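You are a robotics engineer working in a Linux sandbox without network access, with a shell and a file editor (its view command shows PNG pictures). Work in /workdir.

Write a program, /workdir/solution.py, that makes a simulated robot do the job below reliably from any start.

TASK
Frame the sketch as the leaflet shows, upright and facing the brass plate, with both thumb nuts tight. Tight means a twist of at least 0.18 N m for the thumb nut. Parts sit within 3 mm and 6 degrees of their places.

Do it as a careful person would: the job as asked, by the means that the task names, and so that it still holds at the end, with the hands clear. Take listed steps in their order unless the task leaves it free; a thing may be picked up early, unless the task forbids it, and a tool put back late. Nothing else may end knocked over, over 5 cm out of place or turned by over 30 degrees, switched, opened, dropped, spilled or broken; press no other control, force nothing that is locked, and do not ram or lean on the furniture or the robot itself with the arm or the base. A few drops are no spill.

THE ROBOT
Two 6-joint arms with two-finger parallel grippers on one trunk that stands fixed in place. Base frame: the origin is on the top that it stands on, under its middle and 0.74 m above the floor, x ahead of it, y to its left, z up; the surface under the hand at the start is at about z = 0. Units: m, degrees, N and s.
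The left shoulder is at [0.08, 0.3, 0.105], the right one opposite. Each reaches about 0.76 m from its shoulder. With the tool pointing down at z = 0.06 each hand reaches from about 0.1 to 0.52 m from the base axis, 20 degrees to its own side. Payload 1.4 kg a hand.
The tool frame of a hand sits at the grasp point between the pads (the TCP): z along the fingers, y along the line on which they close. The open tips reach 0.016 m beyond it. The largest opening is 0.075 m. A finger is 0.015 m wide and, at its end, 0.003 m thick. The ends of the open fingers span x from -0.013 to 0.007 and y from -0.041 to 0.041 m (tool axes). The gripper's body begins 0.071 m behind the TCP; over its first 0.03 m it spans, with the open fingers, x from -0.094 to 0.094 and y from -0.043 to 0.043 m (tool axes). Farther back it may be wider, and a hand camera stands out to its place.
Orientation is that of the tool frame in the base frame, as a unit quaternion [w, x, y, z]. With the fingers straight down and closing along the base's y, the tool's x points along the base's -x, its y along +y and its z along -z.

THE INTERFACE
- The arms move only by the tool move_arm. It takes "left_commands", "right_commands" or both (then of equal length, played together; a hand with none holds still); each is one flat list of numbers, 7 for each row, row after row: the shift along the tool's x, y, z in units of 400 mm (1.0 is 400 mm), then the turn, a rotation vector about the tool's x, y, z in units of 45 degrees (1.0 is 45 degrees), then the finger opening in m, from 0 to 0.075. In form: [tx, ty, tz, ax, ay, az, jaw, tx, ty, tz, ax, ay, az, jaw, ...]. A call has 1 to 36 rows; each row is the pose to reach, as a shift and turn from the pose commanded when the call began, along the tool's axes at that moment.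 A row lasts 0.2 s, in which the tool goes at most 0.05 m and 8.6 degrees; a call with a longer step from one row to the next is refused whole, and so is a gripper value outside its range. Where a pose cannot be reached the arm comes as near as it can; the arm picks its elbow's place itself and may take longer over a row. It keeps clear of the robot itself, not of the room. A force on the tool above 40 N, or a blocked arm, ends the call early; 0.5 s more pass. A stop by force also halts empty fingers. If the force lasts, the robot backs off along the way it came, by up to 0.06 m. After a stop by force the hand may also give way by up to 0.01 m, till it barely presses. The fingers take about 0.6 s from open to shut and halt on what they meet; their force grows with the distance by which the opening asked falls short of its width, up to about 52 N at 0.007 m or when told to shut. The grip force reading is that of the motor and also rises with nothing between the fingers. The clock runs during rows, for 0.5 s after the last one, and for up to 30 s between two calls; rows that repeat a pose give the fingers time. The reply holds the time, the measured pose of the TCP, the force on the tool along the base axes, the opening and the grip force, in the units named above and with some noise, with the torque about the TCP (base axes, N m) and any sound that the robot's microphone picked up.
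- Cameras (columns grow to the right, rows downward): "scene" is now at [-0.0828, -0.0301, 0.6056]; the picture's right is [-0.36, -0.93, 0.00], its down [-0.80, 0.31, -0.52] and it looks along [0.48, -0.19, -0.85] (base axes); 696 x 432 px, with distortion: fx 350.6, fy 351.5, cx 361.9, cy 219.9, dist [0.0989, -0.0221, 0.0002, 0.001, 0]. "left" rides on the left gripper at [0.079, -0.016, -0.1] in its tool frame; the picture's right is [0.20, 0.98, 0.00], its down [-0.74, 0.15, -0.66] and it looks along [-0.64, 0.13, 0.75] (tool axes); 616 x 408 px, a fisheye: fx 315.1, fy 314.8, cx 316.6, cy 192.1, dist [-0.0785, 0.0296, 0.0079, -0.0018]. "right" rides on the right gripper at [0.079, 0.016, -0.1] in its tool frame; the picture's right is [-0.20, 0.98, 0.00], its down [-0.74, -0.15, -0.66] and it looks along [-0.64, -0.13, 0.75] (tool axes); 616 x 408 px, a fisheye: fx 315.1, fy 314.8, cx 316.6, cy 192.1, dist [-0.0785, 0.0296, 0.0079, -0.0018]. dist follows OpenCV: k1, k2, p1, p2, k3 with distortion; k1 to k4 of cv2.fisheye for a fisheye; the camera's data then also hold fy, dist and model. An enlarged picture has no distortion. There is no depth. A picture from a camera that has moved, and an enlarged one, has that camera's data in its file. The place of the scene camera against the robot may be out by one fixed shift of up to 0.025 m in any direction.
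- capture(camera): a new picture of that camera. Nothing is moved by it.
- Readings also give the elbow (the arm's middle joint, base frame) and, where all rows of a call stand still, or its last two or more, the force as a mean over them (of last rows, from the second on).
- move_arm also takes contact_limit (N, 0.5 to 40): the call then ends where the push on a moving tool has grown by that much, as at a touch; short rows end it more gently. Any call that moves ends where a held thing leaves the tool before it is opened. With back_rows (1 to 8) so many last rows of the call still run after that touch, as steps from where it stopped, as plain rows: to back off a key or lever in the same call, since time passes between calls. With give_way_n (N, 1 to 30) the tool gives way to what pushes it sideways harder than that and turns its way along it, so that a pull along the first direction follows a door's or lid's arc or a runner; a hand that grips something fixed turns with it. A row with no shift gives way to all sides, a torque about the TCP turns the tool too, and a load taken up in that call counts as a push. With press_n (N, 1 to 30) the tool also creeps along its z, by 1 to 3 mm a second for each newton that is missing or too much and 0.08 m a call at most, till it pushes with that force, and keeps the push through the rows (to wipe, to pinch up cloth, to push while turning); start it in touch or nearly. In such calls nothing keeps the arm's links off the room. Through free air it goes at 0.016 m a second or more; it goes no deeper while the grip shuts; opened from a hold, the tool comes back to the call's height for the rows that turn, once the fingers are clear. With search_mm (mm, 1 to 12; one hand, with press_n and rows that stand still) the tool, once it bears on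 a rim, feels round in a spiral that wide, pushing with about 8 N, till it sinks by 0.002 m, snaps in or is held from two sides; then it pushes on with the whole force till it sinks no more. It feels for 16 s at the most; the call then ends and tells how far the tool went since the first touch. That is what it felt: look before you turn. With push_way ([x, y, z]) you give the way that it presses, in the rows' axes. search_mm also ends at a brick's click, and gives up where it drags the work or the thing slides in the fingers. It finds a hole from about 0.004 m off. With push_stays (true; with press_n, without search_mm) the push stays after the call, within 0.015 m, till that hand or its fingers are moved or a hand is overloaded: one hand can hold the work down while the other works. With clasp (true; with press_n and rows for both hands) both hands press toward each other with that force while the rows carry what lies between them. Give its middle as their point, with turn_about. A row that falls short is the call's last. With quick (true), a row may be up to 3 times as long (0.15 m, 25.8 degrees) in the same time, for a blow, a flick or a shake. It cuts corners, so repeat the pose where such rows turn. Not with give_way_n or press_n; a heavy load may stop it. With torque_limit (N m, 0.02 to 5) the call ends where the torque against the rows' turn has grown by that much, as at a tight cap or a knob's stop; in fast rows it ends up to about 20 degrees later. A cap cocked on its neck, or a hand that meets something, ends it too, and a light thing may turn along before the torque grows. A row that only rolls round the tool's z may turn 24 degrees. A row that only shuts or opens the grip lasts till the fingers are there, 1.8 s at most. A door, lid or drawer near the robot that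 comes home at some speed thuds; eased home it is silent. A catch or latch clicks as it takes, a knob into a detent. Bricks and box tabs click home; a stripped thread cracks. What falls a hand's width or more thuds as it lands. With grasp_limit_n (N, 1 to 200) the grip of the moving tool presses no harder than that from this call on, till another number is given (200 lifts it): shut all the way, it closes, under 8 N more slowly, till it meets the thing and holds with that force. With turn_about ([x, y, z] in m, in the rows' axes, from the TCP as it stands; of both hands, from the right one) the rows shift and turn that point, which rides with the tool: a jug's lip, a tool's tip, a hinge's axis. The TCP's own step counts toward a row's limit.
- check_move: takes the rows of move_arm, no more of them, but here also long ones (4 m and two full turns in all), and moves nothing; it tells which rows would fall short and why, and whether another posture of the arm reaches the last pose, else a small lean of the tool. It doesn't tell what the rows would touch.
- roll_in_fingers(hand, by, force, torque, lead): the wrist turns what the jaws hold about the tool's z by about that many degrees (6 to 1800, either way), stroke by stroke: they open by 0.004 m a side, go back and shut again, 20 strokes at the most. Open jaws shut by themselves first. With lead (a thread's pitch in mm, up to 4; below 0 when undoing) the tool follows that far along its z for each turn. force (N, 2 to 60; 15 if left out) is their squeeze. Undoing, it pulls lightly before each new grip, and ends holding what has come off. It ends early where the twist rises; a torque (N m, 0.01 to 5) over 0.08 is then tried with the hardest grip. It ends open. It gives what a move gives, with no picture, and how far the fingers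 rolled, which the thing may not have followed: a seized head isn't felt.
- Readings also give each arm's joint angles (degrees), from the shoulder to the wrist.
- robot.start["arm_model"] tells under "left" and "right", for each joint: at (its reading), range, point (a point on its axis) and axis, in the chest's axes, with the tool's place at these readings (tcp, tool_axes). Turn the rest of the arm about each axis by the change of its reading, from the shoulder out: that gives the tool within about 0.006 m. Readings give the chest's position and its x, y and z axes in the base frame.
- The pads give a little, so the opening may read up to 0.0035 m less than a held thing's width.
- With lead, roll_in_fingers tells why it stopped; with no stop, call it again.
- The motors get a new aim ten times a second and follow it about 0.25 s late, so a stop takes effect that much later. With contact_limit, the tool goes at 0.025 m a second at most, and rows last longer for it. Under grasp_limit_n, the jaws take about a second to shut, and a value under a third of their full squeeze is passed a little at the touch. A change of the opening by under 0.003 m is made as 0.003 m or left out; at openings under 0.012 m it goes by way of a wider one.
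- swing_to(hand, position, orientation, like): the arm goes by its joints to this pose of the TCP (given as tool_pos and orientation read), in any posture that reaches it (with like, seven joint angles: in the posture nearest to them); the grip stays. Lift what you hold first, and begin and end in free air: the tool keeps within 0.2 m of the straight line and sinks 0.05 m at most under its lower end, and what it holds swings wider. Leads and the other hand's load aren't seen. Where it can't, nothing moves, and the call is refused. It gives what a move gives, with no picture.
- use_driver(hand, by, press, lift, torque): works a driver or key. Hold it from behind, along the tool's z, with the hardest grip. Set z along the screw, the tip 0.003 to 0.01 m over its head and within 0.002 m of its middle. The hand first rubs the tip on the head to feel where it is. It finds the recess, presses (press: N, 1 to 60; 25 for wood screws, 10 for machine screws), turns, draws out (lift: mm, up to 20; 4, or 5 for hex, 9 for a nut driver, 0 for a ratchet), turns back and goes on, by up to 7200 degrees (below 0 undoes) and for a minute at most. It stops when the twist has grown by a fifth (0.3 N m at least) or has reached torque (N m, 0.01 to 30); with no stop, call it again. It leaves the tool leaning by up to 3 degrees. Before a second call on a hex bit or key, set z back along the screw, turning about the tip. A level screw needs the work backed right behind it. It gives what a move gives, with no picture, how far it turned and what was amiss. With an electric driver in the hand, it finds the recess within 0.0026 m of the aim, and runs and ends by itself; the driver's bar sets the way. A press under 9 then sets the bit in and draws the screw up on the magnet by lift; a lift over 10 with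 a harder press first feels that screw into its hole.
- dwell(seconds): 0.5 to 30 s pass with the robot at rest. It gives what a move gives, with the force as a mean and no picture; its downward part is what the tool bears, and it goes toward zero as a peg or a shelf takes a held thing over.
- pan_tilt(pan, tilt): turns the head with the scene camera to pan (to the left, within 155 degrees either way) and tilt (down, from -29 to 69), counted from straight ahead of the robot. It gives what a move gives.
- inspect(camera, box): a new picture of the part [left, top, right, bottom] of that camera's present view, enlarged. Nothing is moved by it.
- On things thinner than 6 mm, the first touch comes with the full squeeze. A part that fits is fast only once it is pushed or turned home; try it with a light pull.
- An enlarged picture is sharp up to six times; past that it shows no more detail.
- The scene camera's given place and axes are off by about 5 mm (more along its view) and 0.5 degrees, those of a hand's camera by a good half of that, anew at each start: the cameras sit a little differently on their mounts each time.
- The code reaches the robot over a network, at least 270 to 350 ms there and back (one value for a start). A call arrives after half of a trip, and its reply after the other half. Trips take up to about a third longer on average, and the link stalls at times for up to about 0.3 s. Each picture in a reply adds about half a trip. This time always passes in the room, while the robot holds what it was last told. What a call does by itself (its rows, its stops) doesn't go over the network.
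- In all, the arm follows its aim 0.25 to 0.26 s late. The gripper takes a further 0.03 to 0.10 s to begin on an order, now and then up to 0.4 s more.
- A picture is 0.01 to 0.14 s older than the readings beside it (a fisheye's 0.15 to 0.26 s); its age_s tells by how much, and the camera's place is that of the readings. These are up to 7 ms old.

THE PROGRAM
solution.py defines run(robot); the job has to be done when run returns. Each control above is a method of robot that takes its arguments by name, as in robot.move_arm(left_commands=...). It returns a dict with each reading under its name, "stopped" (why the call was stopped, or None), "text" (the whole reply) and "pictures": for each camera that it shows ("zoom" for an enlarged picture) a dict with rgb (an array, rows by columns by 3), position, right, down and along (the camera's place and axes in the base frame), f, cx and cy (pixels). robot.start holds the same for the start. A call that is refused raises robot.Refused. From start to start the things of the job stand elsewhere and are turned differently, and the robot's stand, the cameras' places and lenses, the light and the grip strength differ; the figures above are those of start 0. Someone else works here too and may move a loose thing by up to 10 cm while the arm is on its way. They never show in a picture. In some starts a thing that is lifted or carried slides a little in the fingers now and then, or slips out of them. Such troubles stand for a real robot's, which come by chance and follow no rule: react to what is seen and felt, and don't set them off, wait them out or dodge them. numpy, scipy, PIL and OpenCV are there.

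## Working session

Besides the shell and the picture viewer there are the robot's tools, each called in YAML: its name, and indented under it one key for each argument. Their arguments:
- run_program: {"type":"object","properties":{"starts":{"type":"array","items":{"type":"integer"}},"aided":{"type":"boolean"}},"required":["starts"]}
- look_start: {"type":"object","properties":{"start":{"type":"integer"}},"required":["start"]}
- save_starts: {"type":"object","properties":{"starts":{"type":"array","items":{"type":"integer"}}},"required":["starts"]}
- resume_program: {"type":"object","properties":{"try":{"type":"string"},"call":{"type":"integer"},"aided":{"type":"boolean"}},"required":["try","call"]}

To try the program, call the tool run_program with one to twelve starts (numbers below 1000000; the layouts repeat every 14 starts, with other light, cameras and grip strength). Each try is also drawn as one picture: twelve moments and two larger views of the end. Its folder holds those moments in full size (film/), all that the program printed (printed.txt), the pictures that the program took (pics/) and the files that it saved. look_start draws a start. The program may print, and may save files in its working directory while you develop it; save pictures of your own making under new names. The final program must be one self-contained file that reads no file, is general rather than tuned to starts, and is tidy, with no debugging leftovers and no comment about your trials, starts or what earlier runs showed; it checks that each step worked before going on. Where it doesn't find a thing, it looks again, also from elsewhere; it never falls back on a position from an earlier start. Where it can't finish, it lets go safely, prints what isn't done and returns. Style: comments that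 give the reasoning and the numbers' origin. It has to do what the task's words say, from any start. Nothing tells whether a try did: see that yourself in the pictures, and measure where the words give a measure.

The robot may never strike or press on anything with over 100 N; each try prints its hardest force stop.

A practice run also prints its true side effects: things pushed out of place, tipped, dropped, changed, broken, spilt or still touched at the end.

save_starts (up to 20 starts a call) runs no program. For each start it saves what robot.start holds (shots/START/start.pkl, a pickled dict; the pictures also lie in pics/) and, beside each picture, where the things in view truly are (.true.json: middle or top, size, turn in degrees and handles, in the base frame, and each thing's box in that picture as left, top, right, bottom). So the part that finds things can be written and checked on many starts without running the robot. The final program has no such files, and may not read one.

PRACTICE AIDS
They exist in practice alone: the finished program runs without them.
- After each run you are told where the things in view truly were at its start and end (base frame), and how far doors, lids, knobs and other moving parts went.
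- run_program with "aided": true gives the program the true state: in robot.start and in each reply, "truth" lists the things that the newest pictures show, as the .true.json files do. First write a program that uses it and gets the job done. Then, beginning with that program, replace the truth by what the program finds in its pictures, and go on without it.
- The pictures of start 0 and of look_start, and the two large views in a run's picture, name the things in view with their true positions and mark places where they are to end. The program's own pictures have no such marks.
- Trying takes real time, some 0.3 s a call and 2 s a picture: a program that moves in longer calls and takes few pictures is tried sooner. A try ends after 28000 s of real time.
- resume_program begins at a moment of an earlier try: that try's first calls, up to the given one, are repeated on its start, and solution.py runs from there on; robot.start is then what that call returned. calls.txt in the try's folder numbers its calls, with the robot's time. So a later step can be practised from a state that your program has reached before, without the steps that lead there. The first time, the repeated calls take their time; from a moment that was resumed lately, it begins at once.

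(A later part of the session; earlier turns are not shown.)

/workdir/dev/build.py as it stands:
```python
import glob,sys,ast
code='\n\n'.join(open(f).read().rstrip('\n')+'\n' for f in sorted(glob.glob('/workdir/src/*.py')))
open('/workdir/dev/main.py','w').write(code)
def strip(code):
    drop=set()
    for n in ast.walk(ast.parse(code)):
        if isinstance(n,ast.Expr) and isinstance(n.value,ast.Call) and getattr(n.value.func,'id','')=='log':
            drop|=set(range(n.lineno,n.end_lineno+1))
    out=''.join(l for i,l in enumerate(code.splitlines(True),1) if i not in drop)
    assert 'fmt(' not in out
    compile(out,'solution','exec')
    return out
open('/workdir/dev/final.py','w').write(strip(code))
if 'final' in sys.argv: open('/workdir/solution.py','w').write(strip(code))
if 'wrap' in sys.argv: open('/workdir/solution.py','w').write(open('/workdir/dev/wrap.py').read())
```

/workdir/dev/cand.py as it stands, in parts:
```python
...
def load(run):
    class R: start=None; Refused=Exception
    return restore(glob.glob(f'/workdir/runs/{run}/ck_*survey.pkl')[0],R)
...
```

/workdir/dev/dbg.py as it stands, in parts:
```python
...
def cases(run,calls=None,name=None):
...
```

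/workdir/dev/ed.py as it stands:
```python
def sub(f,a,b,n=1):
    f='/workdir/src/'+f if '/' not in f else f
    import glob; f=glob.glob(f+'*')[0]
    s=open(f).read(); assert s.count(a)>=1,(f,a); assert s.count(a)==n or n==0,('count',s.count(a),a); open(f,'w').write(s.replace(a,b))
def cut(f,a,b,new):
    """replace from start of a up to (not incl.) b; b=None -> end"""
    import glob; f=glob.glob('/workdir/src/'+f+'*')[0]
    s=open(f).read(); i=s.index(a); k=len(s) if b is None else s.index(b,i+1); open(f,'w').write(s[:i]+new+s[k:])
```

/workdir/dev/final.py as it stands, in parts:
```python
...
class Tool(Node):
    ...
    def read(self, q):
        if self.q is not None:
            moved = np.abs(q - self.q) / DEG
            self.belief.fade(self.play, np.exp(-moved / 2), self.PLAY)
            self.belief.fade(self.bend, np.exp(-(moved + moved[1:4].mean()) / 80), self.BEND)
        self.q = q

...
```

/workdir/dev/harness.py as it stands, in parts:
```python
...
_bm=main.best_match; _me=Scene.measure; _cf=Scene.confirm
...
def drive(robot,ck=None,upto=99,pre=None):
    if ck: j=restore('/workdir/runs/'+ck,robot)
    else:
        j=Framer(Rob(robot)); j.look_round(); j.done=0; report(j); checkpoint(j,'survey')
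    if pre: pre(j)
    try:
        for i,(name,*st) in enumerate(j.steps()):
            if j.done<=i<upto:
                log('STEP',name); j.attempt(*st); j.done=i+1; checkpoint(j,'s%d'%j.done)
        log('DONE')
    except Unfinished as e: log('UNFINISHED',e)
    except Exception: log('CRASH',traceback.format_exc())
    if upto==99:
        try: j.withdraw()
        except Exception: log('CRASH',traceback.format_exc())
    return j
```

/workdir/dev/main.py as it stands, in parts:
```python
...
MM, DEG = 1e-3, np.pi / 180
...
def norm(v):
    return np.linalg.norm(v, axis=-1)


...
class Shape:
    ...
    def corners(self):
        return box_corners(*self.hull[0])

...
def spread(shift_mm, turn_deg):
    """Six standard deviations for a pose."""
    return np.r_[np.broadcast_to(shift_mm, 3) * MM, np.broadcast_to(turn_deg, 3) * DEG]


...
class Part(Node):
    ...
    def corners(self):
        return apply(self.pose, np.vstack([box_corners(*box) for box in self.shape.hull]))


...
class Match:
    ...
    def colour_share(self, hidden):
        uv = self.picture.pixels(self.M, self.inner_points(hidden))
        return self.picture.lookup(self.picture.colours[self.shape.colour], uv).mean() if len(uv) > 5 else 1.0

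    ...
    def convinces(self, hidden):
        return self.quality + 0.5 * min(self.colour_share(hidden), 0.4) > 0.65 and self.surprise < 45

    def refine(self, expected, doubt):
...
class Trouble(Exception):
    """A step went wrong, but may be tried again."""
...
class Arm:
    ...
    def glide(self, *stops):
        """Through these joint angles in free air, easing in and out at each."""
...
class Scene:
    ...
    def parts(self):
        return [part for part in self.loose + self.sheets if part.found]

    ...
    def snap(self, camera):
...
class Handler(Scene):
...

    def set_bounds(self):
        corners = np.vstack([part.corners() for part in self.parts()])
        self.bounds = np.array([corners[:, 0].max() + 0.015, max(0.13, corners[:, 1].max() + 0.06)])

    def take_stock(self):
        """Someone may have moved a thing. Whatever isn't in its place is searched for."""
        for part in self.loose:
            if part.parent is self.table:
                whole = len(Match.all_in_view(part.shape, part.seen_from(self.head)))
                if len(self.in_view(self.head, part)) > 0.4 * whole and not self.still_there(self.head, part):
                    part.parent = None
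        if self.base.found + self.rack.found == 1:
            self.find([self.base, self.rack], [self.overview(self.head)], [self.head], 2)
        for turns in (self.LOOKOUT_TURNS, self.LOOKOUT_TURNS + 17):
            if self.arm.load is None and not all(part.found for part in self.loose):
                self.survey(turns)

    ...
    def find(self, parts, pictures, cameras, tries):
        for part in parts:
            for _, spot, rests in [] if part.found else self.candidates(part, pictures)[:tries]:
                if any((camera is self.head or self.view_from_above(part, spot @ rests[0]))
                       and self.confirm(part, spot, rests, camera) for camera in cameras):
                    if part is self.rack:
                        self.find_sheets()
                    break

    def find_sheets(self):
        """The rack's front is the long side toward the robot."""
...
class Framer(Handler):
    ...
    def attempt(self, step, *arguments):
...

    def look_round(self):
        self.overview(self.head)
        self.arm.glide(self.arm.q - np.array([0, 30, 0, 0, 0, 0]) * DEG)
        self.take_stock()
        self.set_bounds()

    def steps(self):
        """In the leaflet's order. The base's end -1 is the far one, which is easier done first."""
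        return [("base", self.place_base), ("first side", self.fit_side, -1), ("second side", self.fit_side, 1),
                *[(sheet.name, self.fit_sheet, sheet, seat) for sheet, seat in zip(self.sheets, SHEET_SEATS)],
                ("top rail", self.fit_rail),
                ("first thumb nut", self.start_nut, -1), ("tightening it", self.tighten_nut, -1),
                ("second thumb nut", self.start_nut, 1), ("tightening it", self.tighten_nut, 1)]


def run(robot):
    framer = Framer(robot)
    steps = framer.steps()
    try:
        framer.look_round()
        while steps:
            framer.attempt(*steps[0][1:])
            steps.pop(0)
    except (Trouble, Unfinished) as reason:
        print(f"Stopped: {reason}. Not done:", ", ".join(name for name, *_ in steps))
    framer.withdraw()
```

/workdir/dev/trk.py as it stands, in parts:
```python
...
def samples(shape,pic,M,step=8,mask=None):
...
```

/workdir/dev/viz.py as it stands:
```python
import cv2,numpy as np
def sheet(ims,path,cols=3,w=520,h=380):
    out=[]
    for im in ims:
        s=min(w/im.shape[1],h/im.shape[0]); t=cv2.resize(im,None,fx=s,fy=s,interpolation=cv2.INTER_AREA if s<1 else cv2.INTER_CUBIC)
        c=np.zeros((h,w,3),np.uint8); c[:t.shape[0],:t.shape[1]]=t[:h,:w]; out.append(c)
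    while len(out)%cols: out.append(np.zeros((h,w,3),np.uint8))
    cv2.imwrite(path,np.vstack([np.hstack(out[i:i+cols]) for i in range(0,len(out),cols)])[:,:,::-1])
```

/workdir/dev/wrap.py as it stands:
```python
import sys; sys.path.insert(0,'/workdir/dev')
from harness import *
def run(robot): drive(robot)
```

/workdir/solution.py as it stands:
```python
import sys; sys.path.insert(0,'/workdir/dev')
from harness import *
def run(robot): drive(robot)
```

View /tmp/a.png

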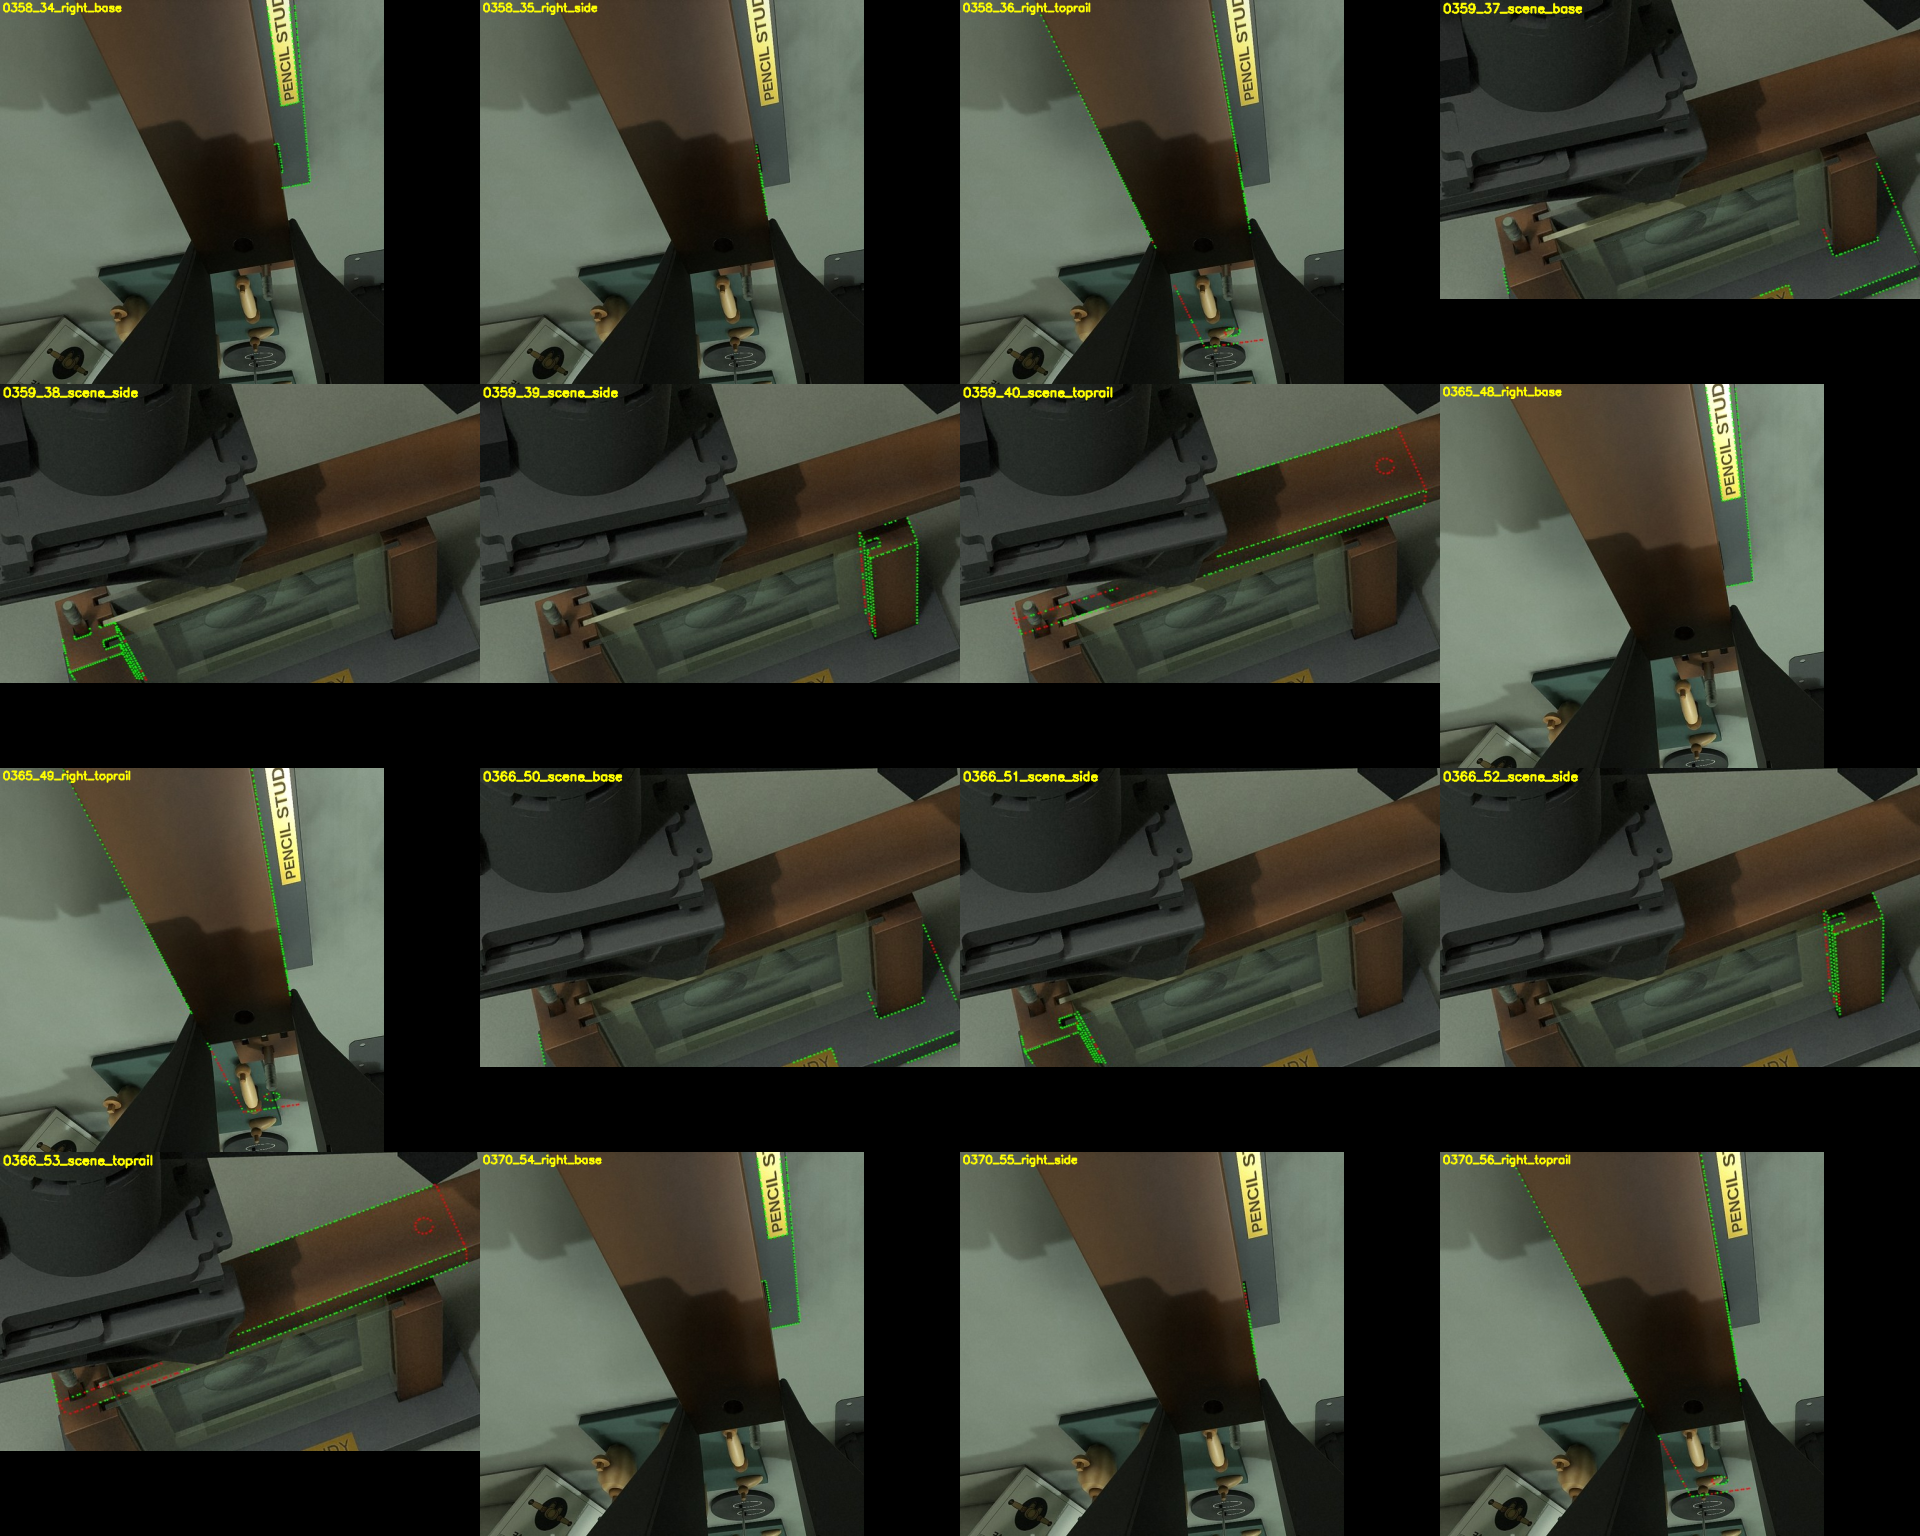

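```bash
cd /workdir && dev/v 046_start18 3 480 0224_96 0340 0341 0344 0347 0444; grep -n "top rail" runs/046_start18/log.txt | sed -n 1,22p | cut -c1-170
```

```text
7
2:[6 6s]   confirm scene top rail True [324. -32.   0.] [  0.   0. 114.] rests 1 e448/q0.91/s0/c1.00
4:[7 7s]    see right top rail True n196 q0.96 s1 c1.00 [0.9 0.  6. ] [-1.2 -0.   0.1]
6:[9 9s]    see right top rail True n135 q0.91 s1 c1.00 [-0.5  0.1 -0.5] [ 0.   0.1 -0.1]
9:[13 14s]    see right top rail True n95 q0.96 s2 c1.00 [-0.2  0.2 -0.7] [ 0.1  0.  -0. ]
11:[15 15s]    see scene top rail True n137 q0.91 s0 c1.00 [-0.   0.  -0.1] [ 0. -0. -0.]
24:[23 91s]    at top rail [323.7 -32.6   7. ] yaw 114.7 up [-0. -0.  1.]
37:[26 94s]    see scene top rail True n399 q0.90 s1 c1.00 [-0.   0.1  0.2] [-0.  0. -0.]
170:[224 316s]    see scene top rail True n346 q0.90 s0 c1.00 [-0. -0. -0.] [ 0.  0. -0.]
360:[324 439s] STEP top rail
363:[338 442s] asked top rail 12 12 0.9280240207819889
365:[340 444s]    WIDER right top rail ['q0.27 n374', 'q0.25 n375']
366:[340 444s]    see right top rail False n375 q0.25 s26 c0.56 [  1.9 -11.5  -6.8] [-0.8 -0.4 -1. ]
367:[341 445s]    WIDER right top rail ['q0.54 n277', 'q0.54 n276']
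368:[341 445s]    see right top rail True n276 q0.54 s19 c0.54 [ -1.1 -24.1  -1.2] [-0.2 -0.1 -1.8]
370:[344 447s]    WIDER right top rail ['q0.57 n355', 'q0.60 n356']
371:[344 447s]    see right top rail True n356 q0.60 s1 c0.63 [ 2.1 -0.8  0.4] [ 0.2 -0.1  0.4]
373:[347 450s]    see right top rail True n259 q0.71 s1 c0.59 [0.6 0.1 0.6] [0.2 0.4 0.5]
378:[350 454s]    see right top rail True n255 q0.77 s0 c0.74 [ 0.4 -0.  -0.3] [ 0.1 -0.5 -0. ]
382:[351 456s]    WIDER scene top rail ['q0.65 n270', 'q0.65 n270']
383:[351 456s]    see scene top rail True n270 q0.65 s2 c1.00 [3.2 0.9 0.1] [-0.   0.4 -0.4]
388:[354 460s]    see right top rail True n256 q0.80 s2 c0.74 [ 2.7  0.  -1. ] [ 0.  -1.1 -0. ]
392:[355 461s]    WIDER scene top rail ['q0.57 n271', 'q0.62 n275']
```

View /tmp/a.png

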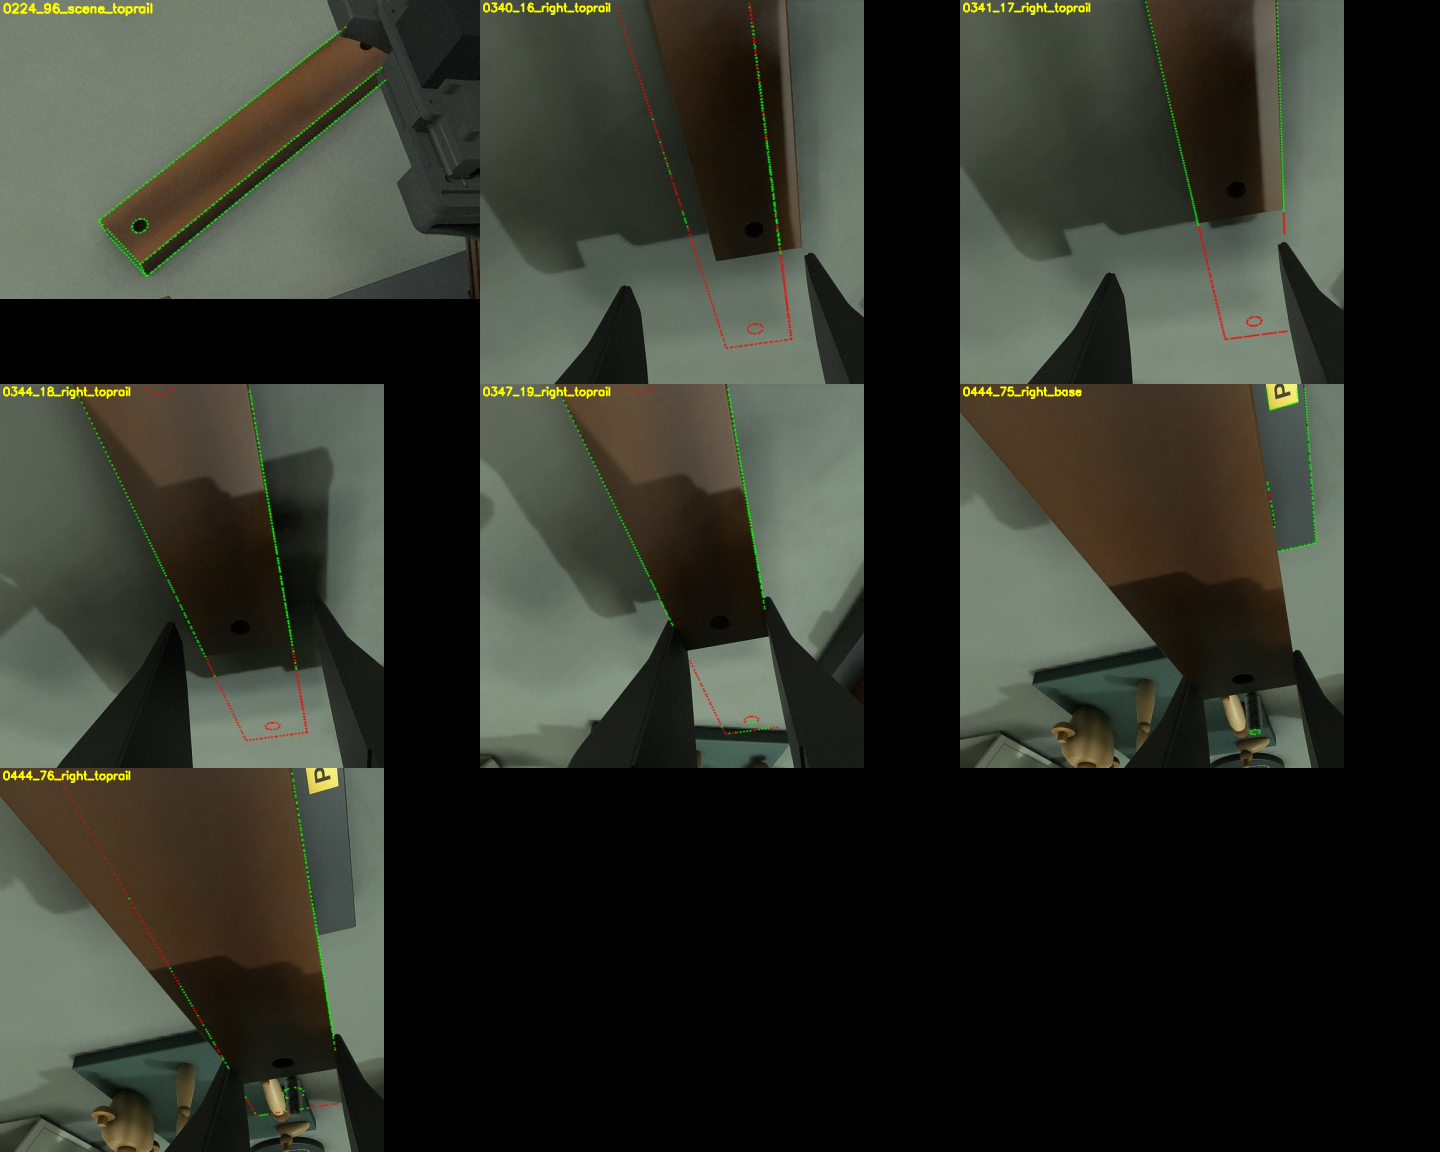

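```bash
cd /workdir && cat dev/m1.py; ls runs | tr '\n' ' '; ls runs/046_start18 | head -30; ls runs/046_start18/pics | head; ls runs/046_start18/pics | wc -l; du -sh runs; df -h /workdir | tail -1
```

```text
import sys; sys.path.insert(0,'/workdir/dev')
import harness
from harness import *; from dbg import *
ims=[]
for call,name,p,sh,M,S,h in cases('030_start1',[103,109,181,250],'side'):
    print(call,np.sqrt(np.diag(S))/spread(1,1))
    for f in (0,1,2,4):
        S2=S+np.diag(spread(f,f*.4)**2)
        m=harness._bm(p,sh,M,S2,h)
        print('  ',f,'q%.2f s%.0f'%(m.quality,m.surprise),fmt(inv(M)@m.M))
        if f in(0,4): ims.append(overlay(m))
sheet(ims[:8],'/tmp/a.png',4,480,420)
002_start2 003_start0 004_start0 005_start12 006_start12 007_start0 008_start0 009_start0 010_start0 011_start0 012_start0 013_start0 013_start13 013_start5 013_start9 014_start8 015_start8 016_start8 017_start8 018_start8 019_start8 020_start8 021_start8 022_start8 023_start8 024_start8 025_start8 026_start8 027_start8 028_start0 028_start4 028_start5 028_start8 029_start1 029_start10 029_start11 029_start12 029_start13 029_start2 029_start3 029_start6 029_start7 029_start9 030_start0 030_start1 030_start2 030_start8 031_start0 032_start0 033_start2 034_start10 034_start4 034_start5 035_start10 035_start5 036_start5 037_start5 038_start5 039_start0 039_start10 039_start2 039_start5 040_start10 041_start10 041_start2 041_start3 041_start4 042_start11 042_start12 042_start13 042_start6 042_start7 042_start9 043_start9 044_start9 045_start4 046_start11 046_start14 046_start15 046_start16 046_start17 046_start18 046_start19 046_start9 calls.txt
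cases.pkl
ck_130_s2.pkl
ck_222_s3.pkl
ck_23_survey.pkl
ck_252_s4.pkl
ck_290_s5.pkl
ck_324_s6.pkl
ck_44_s1.pkl
ck_505_s7.pkl
ck_599_s8.pkl
ck_745_s9.pkl
ck_842_s10.pkl
ck_965_s11.pkl
film
film.png
log.txt
ov
pics
printed.txt
solution.py
000_left.json
000_left.png
000_right.json
000_right.png
000_scene.json
000_scene.png
001_scene.json
001_scene.png
005_scene.json
005_scene.png
552
5.3G	runs
/dev/vda        252G  6.8G   75G   9% /
```

```bash
cd /workdir && cat dev/dbg.py; head -12 runs/046_start18/calls.txt
```

```text
import numpy as np, cv2
from viz import sheet
def overlay(m,im=None,before=None):
    im=np.ascontiguousarray(m.picture.data['rgb']).copy() if im is None else im
    uv=m.picture.pixels(m.M,m.points)
    f=getattr(m,'fits',np.zeros(len(uv)))
    for u,w in zip(uv,f): cv2.circle(im,tuple(np.round(u*16).astype(int).tolist()),14,(0,255,0) if w>.4 else (255,0,0),-1,cv2.LINE_AA,4)
    return im
import json,glob
def loadpic(run,call):
    f=sorted(glob.glob('/workdir/runs/%s*/pics/%03d_*.png'%(run,call)))[-1]
    d=json.load(open(f[:-4]+'.json')); d['rgb']=cv2.imread(f)[:,:,::-1].copy(); return d
import pickle,main,types
SH={'base':main.base_shape,'rack':main.rack_shape,'top rail':main.rail_shape,'side':main.side_shape,'thumb nut':main.nut_shape,'sketch':lambda:main.sheet_shape(None),'pane':lambda:main.sheet_shape(None),'mount':lambda:main.sheet_shape(None,True)}
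def cases(run,calls=None,name=None):
    r=sorted(glob.glob('/workdir/runs/%s*'%run))[-1]; idx={}; P={}
    for f in glob.glob(r+'/pics/*.json'):
        if 'true' in f: continue
        d=json.load(open(f)); idx[(d['f'],d['cx'],d['cy'],d.get('age_s'),tuple(d['position']))]=f[:-5]+'.png'
    f=open(r+'/cases.pkl','rb')
    while True:
        try: c=pickle.load(f)
        except EOFError: return
        if calls is not None and c['call'] not in calls or name and c['name']!=name: continue
        d=c['lens']; k=(d['f'],d['cx'],d['cy'],d.get('age_s'),tuple(d['position']))
        if k not in P: P={k:main.Picture(dict(d,rgb=cv2.imread(idx[k])[:,:,::-1].copy()),types.SimpleNamespace(table_colour=c['colour']))}
        def hidden(points,balls=c['cells'][0],others=c['cells'][1]):
            cov=main.behind_balls(points,np.zeros(3),balls)
            for M,b in others: cov|=main.behind_boxes(main.apply(M,points),M[:3,3],b)
            return cov
        yield c['call'],c['name'],P[k],SH[c['name']](),c['M'],c['S'],hidden
1 0.2 s capture
2 3.1 s move_arm
3 7.8 s move_arm
4 8.2 s capture
5 8.9 s inspect
6 10.3 s inspect
7 11.0 s capture
8 14.3 s move_arm
9 14.7 s capture
10 17.9 s move_arm
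11 18.3 s capture
12 21.4 s move_arm
```

```bash
cd /workdir && cat > dev/m4.py <<'E'
import sys; sys.path.insert(0,'/workdir/dev')
import harness
from harness import *; from dbg import *
cv2.setNumThreads(1)
out=[]
for run in sys.argv[2:]:
    for i,(call,name,p,sh,M,S,h) in enumerate(cases(run)):
        if name=='thumb nut' or (name!='top rail' and call%3): continue
        m=harness._bm(p,sh,M,S,h)
        if m is None: continue
        w=m.votes[:,None]*(1-m.samples[:,3:6]**2)
        out.append(dict(run=run,call=call,name=name,q=m.quality,n=len(m.points),ok=m.convinces(h),cnt=w.sum(0),sup=m.fits@w/(w.sum(0)+1e-9),dist=norm(M[:3,3]),sd=np.sqrt(np.diag(S))/spread(1,1)))
    pickle.dump(out,open('/tmp/sup%s.pkl'%sys.argv[1],'wb'))
E
export OMP_NUM_THREADS=1 OPENBLAS_NUM_THREADS=1
(timeout 550 python dev/m4.py a 046_start18 046_start9 046_start11 046_start14 041_start3 042_start6 &  timeout 550 python dev/m4.py b 046_start15 046_start16 046_start17 046_start19 042_start7 042_start13; wait)
python - <<'E'
import pickle,numpy as np
np.set_printoptions(precision=2,suppress=True,linewidth=200)
D=pickle.load(open('/tmp/supa.pkl','rb'))+pickle.load(open('/tmp/supb.pkl','rb'))
print(len(D),{d['run'] for d in D})
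for name in sorted({d['name'] for d in D}):
    for far in (0,1):
        A=[d for d in D if d['name']==name and d['ok'] and (d['dist']>.45)==far and not(name=='top rail' and d['run']=='046_start18' and 339<d['call']<466)]
        s=np.array([np.where(d['cnt']>12,d['sup'],1).min() for d in A]); q=np.array([d['q'] for d in A])
        if len(A): print(name,far,len(A),'sup',np.percentile(s,[0,1,5,20,50]),'q',np.percentile(q,[0,1,5,20,50]))
A=[d for d in D if d['name']=='top rail' and d['run']=='046_start18' and 339<d['call']<380]
for d in A[:24]: print(d['call'],d['ok'],'%.2f'%d['q'],d['cnt'],d['sup'])
E
```

```text
2238 {'046_start9', '042_start6', '042_start13', '046_start19', '041_start3', '046_start17', '046_start11', '046_start18', '046_start16', '046_start14', '042_start7', '046_start15'}
base 0 204 sup [0.23 0.36 0.7  0.79 0.89] q [0.46 0.58 0.75 0.86 0.92]
base 1 262 sup [0.53 0.6  0.7  0.78 0.83] q [0.62 0.65 0.77 0.83 0.9 ]
mount 0 48 sup [0.71 0.72 0.75 0.83 0.88] q [0.83 0.83 0.84 0.87 0.9 ]
mount 1 15 sup [0.72 0.73 0.74 0.77 0.87] q [0.78 0.78 0.79 0.81 0.88]
pane 0 38 sup [0.75 0.77 0.85 0.9  0.92] q [0.82 0.85 0.9  0.92 0.94]
pane 1 25 sup [0.68 0.69 0.7  0.73 0.76] q [0.72 0.72 0.73 0.74 0.82]
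rack 0 7 sup [0.75 0.75 0.75 0.77 0.84] q [0.85 0.85 0.85 0.86 0.87]
rack 1 33 sup [0.68 0.68 0.71 0.78 0.9 ] q [0.7  0.71 0.73 0.79 0.91]
side 0 233 sup [0.34 0.36 0.53 0.63 0.78] q [0.45 0.47 0.58 0.67 0.81]
side 1 368 sup [0.27 0.3  0.34 0.4  0.75] q [0.45 0.46 0.48 0.54 0.79]
sketch 0 45 sup [0.67 0.68 0.75 0.87 0.94] q [0.85 0.85 0.87 0.92 0.96]
sketch 1 16 sup [0.56 0.57 0.59 0.78 0.84] q [0.8  0.81 0.82 0.87 0.9 ]
top rail 0 603 sup [0.39 0.44 0.62 0.79 0.88] q [0.51 0.64 0.74 0.84 0.91]
top rail 1 224 sup [0.06 0.5  0.66 0.79 0.86] q [0.52 0.58 0.72 0.83 0.88]
340 False 0.27 [ 31.75 300.47 325.13] [0.   0.3  0.28]
340 False 0.25 [ 34.07 235.53 262.71] [0.   0.28 0.25]
341 True 0.54 [ 40.78 232.66 273.44] [0.01 0.64 0.54]
341 True 0.54 [ 41.47 231.68 273.16] [0.01 0.64 0.54]
344 True 0.57 [ 35.2  221.6  249.94] [0.   0.66 0.58]
344 True 0.60 [ 35.21 223.01 251.34] [0.01 0.68 0.61]
347 True 0.71 [ 29.74 171.31 201.05] [0.36 0.77 0.71]
350 True 0.77 [ 24.53 170.17 194.7 ] [0.49 0.81 0.77]
351 True 0.65 [ 39.54 236.33 260.49] [0.21 0.71 0.66]
351 True 0.65 [ 39.57 235.82 258.39] [0.09 0.73 0.66]
354 True 0.80 [ 26.79 170.93 197.72] [0.51 0.85 0.8 ]
355 True 0.57 [ 38.11 238.11 261.28] [0.04 0.64 0.58]
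355 True 0.62 [ 39.8  241.13 265.51] [0.09 0.7  0.63]
358 True 0.77 [ 27.71 168.08 195.79] [0.5  0.82 0.77]
359 True 0.54 [ 38.84 240.46 265.64] [0.04 0.62 0.56]
359 True 0.63 [ 35.81 236.02 256.42] [0.12 0.7  0.64]
362 True 0.76 [ 26.83 170.89 197.72] [0.47 0.81 0.76]
363 True 0.59 [ 40.06 240.27 266.64] [0.06 0.66 0.6 ]
363 True 0.59 [ 40.05 239.27 265.64] [0.07 0.67 0.6 ]
365 True 0.79 [ 25.47 172.7  198.17] [0.45 0.84 0.79]
366 True 0.61 [ 36.92 248.51 270.54] [0.08 0.68 0.62]
366 True 0.68 [ 37.28 251.66 275.75] [0.22 0.73 0.69]
370 True 0.78 [ 27.99 171.39 199.38] [0.51 0.83 0.78]
371 True 0.64 [ 36.24 244.86 266.23] [0.04 0.71 0.65]
```

```bash
cd /workdir && python - <<'E'
import pickle,numpy as np
np.set_printoptions(precision=2,suppress=True,linewidth=200)
D=pickle.load(open('/tmp/supa.pkl','rb'))+pickle.load(open('/tmp/supb.pkl','rb'))
for d in D:
    s=np.where(d['cnt']>12,d['sup'],1).min()
    if (d['ok'] and s<.3 or not d['ok']) and not(d['name']=='top rail' and d['run']=='046_start18' and 339<d['call']<466): print(d['run'],d['call'],d['name'],d['ok'],'%.2f'%d['q'],d['cnt'],d['sup'],'%.2f'%d['dist'])
E
```

```text
046_start18 495 top rail True 0.52 [ 42.01 220.06 246.69] [0.06 0.59 0.53] 0.54
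046_start9 543 base True 0.74 [21. 63. 84.] [0.23 0.91 0.74] 0.32
046_start9 543 top rail False 0.37 [ 2.11 96.89 99.  ] [0.65 0.37 0.37] 0.23
046_start11 18 side False 0.41 [335. 346. 105.] [0.41 0.41 0.44] 0.80
046_start11 24 side False 0.44 [177.25 149.29 150.04] [0.45 0.45 0.4 ] 0.27
046_start11 24 side False 0.45 [134.57 183.02 137.55] [0.51 0.46 0.36] 0.27
046_start11 24 side False 0.43 [379.12 363.13 158.01] [0.42 0.44 0.44] 0.27
046_start14 18 side False 0.43 [202.7  178.85  61.55] [0.44 0.42 0.43] 0.66
046_start14 18 side False 0.43 [199.97 178.77  61.07] [0.42 0.44 0.47] 0.68
041_start3 81 side False 0.43 [534.17 518.11 133.95] [0.42 0.41 0.59] 0.22
041_start3 81 side False 0.44 [541.62 532.38 136.76] [0.42 0.41 0.61] 0.22
041_start3 102 side False 0.42 [190.29 149.51 129.22] [0.42 0.39 0.43] 0.85
041_start3 102 side True 0.48 [200. 205. 129.] [0.56 0.53 0.28] 0.85
041_start3 515 top rail False 0.25 [ 41.61 279.71 321.31] [0.51 0.21 0.25] 0.18
041_start3 515 top rail False 0.27 [ 40.47 234.36 274.83] [0.56 0.22 0.27] 0.18
041_start3 516 top rail False 0.26 [ 44.13 242.64 286.77] [0.46 0.23 0.26] 0.18
041_start3 516 top rail False 0.33 [ 46.87 240.37 287.24] [0.37 0.33 0.33] 0.18
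042_start6 18 side True 0.49 [254. 272. 102.] [0.53 0.52 0.29] 0.77
042_start6 18 side True 0.48 [283. 303. 100.] [0.52 0.5  0.27] 0.77
042_start6 27 side False 0.42 [203.03 181.5  136.47] [0.43 0.38 0.46] 0.76
042_start6 27 side False 0.42 [203.08 179.58 136.5 ] [0.44 0.38 0.46] 0.76
046_start16 18 side True 0.52 [339.14 341.21 110.08] [0.57 0.55 0.3 ] 0.82
046_start17 21 side False 0.42 [343. 346. 105.] [0.45 0.41 0.38] 0.87
046_start17 21 side False 0.44 [344. 347. 103.] [0.46 0.42 0.39] 0.87
046_start17 21 side False 0.43 [344.45 328.21  93.76] [0.44 0.42 0.38] 0.87
046_start17 21 side False 0.43 [343.89 330.05  96.16] [0.44 0.42 0.43] 0.87
046_start17 21 side False 0.34 [330. 348.  98.] [0.32 0.33 0.42] 0.87
046_start17 81 side False 0.40 [527.86 510.49 140.63] [0.39 0.37 0.58] 0.22
046_start17 81 side False 0.40 [532.38 506.82 144.44] [0.39 0.36 0.6 ] 0.22
046_start19 18 side False 0.43 [307. 324. 147.] [0.46 0.45 0.34] 0.70
042_start7 7 top rail False 0.45 [ 22.63 158.39 174.45] [0.44 0.46 0.44] 0.48
042_start7 18 side False 0.43 [181.97 209.35 148.62] [0.46 0.46 0.35] 0.75
042_start7 18 side False 0.42 [176.21 136.54 138.33] [0.43 0.44 0.38] 0.75
042_start7 18 side False 0.42 [204. 205. 153.] [0.44 0.43 0.36] 0.75
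042_start7 18 side False 0.32 [146.6  204.37 152.23] [0.35 0.3  0.33] 0.75
042_start7 18 side False 0.43 [302.57 285.05 108.48] [0.43 0.42 0.42] 0.75
042_start13 285 top rail True 0.65 [ 51.18 242.45 278.3 ] [0.08 0.75 0.67] 0.55
```

```bash
cd /workdir && cat > /tmp/e.py <<'E'
import sys; sys.path.insert(0,'/workdir/dev')
from ed import *
sub('40','''        return self.quality + 0.5 * min(self.colour_share(hidden), 0.4) > 0.65 and self.surprise < 45
''','''        """Long edges still fit a part that has moved along them, so the edges across each axis have to fit too."""
        across = self.votes[:, None] * (1 - self.samples[:, 3:6] ** 2)
        pinned = (across.sum(0) < 12) | (self.fits @ across > 0.2 * across.sum(0))
        return pinned.all() and self.quality + 0.5 * min(self.colour_share(hidden), 0.4) > 0.65 and self.surprise < 45
''')
cut('80','    def set_bounds(self):','    def take_stock','''    def set_bounds(self):
        if not (self.base.found and self.rack.found):
            raise Trouble("the base or the rack isn't to be seen")
        self.bounds = np.array([0, 0.13])
        for part in self.parts():
            self.widen_bounds(part)

    def widen_bounds(self, part):
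        self.bounds = np.maximum(self.bounds, part.corners()[:, :2].max(0) + (0.015, 0.06))

''')
sub('80','''                    if part is self.rack:
                        self.find_sheets()
                    break
''','''                    self.widen_bounds(part)
                    if part is self.rack:
                        self.find_sheets()
                    break
''')
cut('90','    def look_round(self):','    def steps','''    def begin(self):
        """The first picture gives the table's colour. Then the hand goes up, before anything is known."""
        self.snap(self.head)
        self.arm.glide(self.arm.q - np.array([0, 30, 0, 0, 0, 0]) * DEG)
        self.attempt(self.set_bounds)

''')
sub('90','framer.look_round()','framer.begin()')
sub('/workdir/dev/harness.py','j.look_round()','j.begin()')
E
python /tmp/e.py; grep -n look_round dev/*.py dev/dryall | grep -v "main_old"; python dev/build.py final; wc solution.py; awk 'length>130' solution.py | wc -l; awk 'length>120' solution.py | wc -l
```

```text
dev/final.py:2202:    def look_round(self):
dev/final.py:2221:        framer.look_round()
dev/main.py:2222:    def look_round(self):
dev/main.py:2241:        framer.look_round()
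  2237  14028 112130 solution.py
8
38
```

```bash
cd /workdir && cat > dev/lint.py <<'E'
import ast,re,collections
s=open('/workdir/dev/final.py').read(); t=ast.parse(s)
loads=collections.Counter()
for n in ast.walk(t):
    if isinstance(n,ast.Name) and isinstance(n.ctx,ast.Load): loads[n.id]+=1
    if isinstance(n,ast.Attribute) and isinstance(n.ctx,ast.Load): loads[n.attr]+=1
for n in ast.walk(t):
    if isinstance(n,(ast.FunctionDef,ast.ClassDef)) and not loads[n.name] and n.name not in('__init__','run'): print('def',n.name)
    if isinstance(n,ast.alias) and not loads[n.asname or n.name]: print('import',n.name)
    if isinstance(n,ast.Attribute) and isinstance(n.ctx,ast.Store) and not loads[n.attr]: print('attr',n.attr,n.lineno)
for n in t.body:
    if isinstance(n,ast.Assign):
        for m in ast.walk(n):
            if isinstance(m,ast.Name) and isinstance(m.ctx,ast.Store) and not loads[m.id]: print('global',m.id)
for f in ast.walk(t):
    if isinstance(f,ast.FunctionDef):
        L={m.id for m in ast.walk(f) if isinstance(m,ast.Name) and isinstance(m.ctx,ast.Load)}
        for m in ast.walk(f):
            if isinstance(m,ast.Name) and isinstance(m.ctx,ast.Store) and m.id not in L and m.id!='_': print('local',f.name,m.id)
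        for a in f.args.args:
            if a.arg not in L and a.arg!='self': print('arg',f.name,a.arg)
for i,l in enumerate(s.split('\n'),1):
    if len(l)>125: print(i,len(l),l.strip()[:70])
E
python dev/lint.py
```

```text
def wrap
local building_costs end
local put_back costs
869 127 self.camera = Camera(hand, data, self.tool, inv(forward(hand, self.q))
1261 128 tried.append((best_match(picture, shape, part.seen_from(camera), part.
1294 126 return Room(self.scene, {part: M for part, M in {**self.places, **plac
1303 126 column, plate = np.maximum(norm(off[..., :2]) - 0.058, z - 0.16), norm
1360 133 for margin, wildness, tight_for in ((0.02, 0.25, 0), (0.02, 1.0, 0), (
1383 131 SIDE_GRIPS = [Grip(0, 82, turn, lean, 24 if turn % 180 else 36, abs(ab
1389 129 SIDE_GRIPS += [Grip(0, 51, turn, lean, 24 if turn % 180 else 36, 12, b
1391 131 RAIL_GRIPS = [Grip(x, 3 + 16 * np.cos(lean * DEG) + 6 * abs(np.sin(lea
1398 127 NUT_GRIPS += [Grip(0, z, 180 * (lean < 0), lean, 26, 8, back=12) for z
1400 137 NUT_GRIPS += [Grip(0, 7 if abs(lean) > 135 else 10.5, 180 * (lean < 0)
1509 148 costs += (pick_costs(room, sheet, scene.stance(sheet), roughly).min(0)
1513 127 costs += grip_costs(room, scene.nuts[0], (sites @ seat)[..., None, :, 
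1515 133 reach = range_left(room.arm.tool.readings_for((sites @ shift(z=6 * MM)
1691 132 costs = abs(norm((eyes - middle)[:, :2]) - 0.11) * 20 + norm(q - arm.q
1789 129 return (abs(miss()) < slack * np.array(tolerance)).all(), (abs(turn) <
1831 137 cramped, tight, roomy = (pick_costs(Room.now(self, without, berth), pa
1868 126 others = [other for other in (self.rail, *self.sides, *self.nuts) if o
1973 128 ends = [apply(side.seen_from(self.base), (-5 * MM, seat[1, 3] * side.l
2079 126 fine = (range_left(q) > 2 * DEG) & (Room.now(self, without=[nut, self.
2080 126 stroke = max((list(run) for ok, run in itertools.groupby(range(len(q))
2088 126 path = arm.tool.readings_for(self.hands_on(nut, np.linspace(start, sto
```

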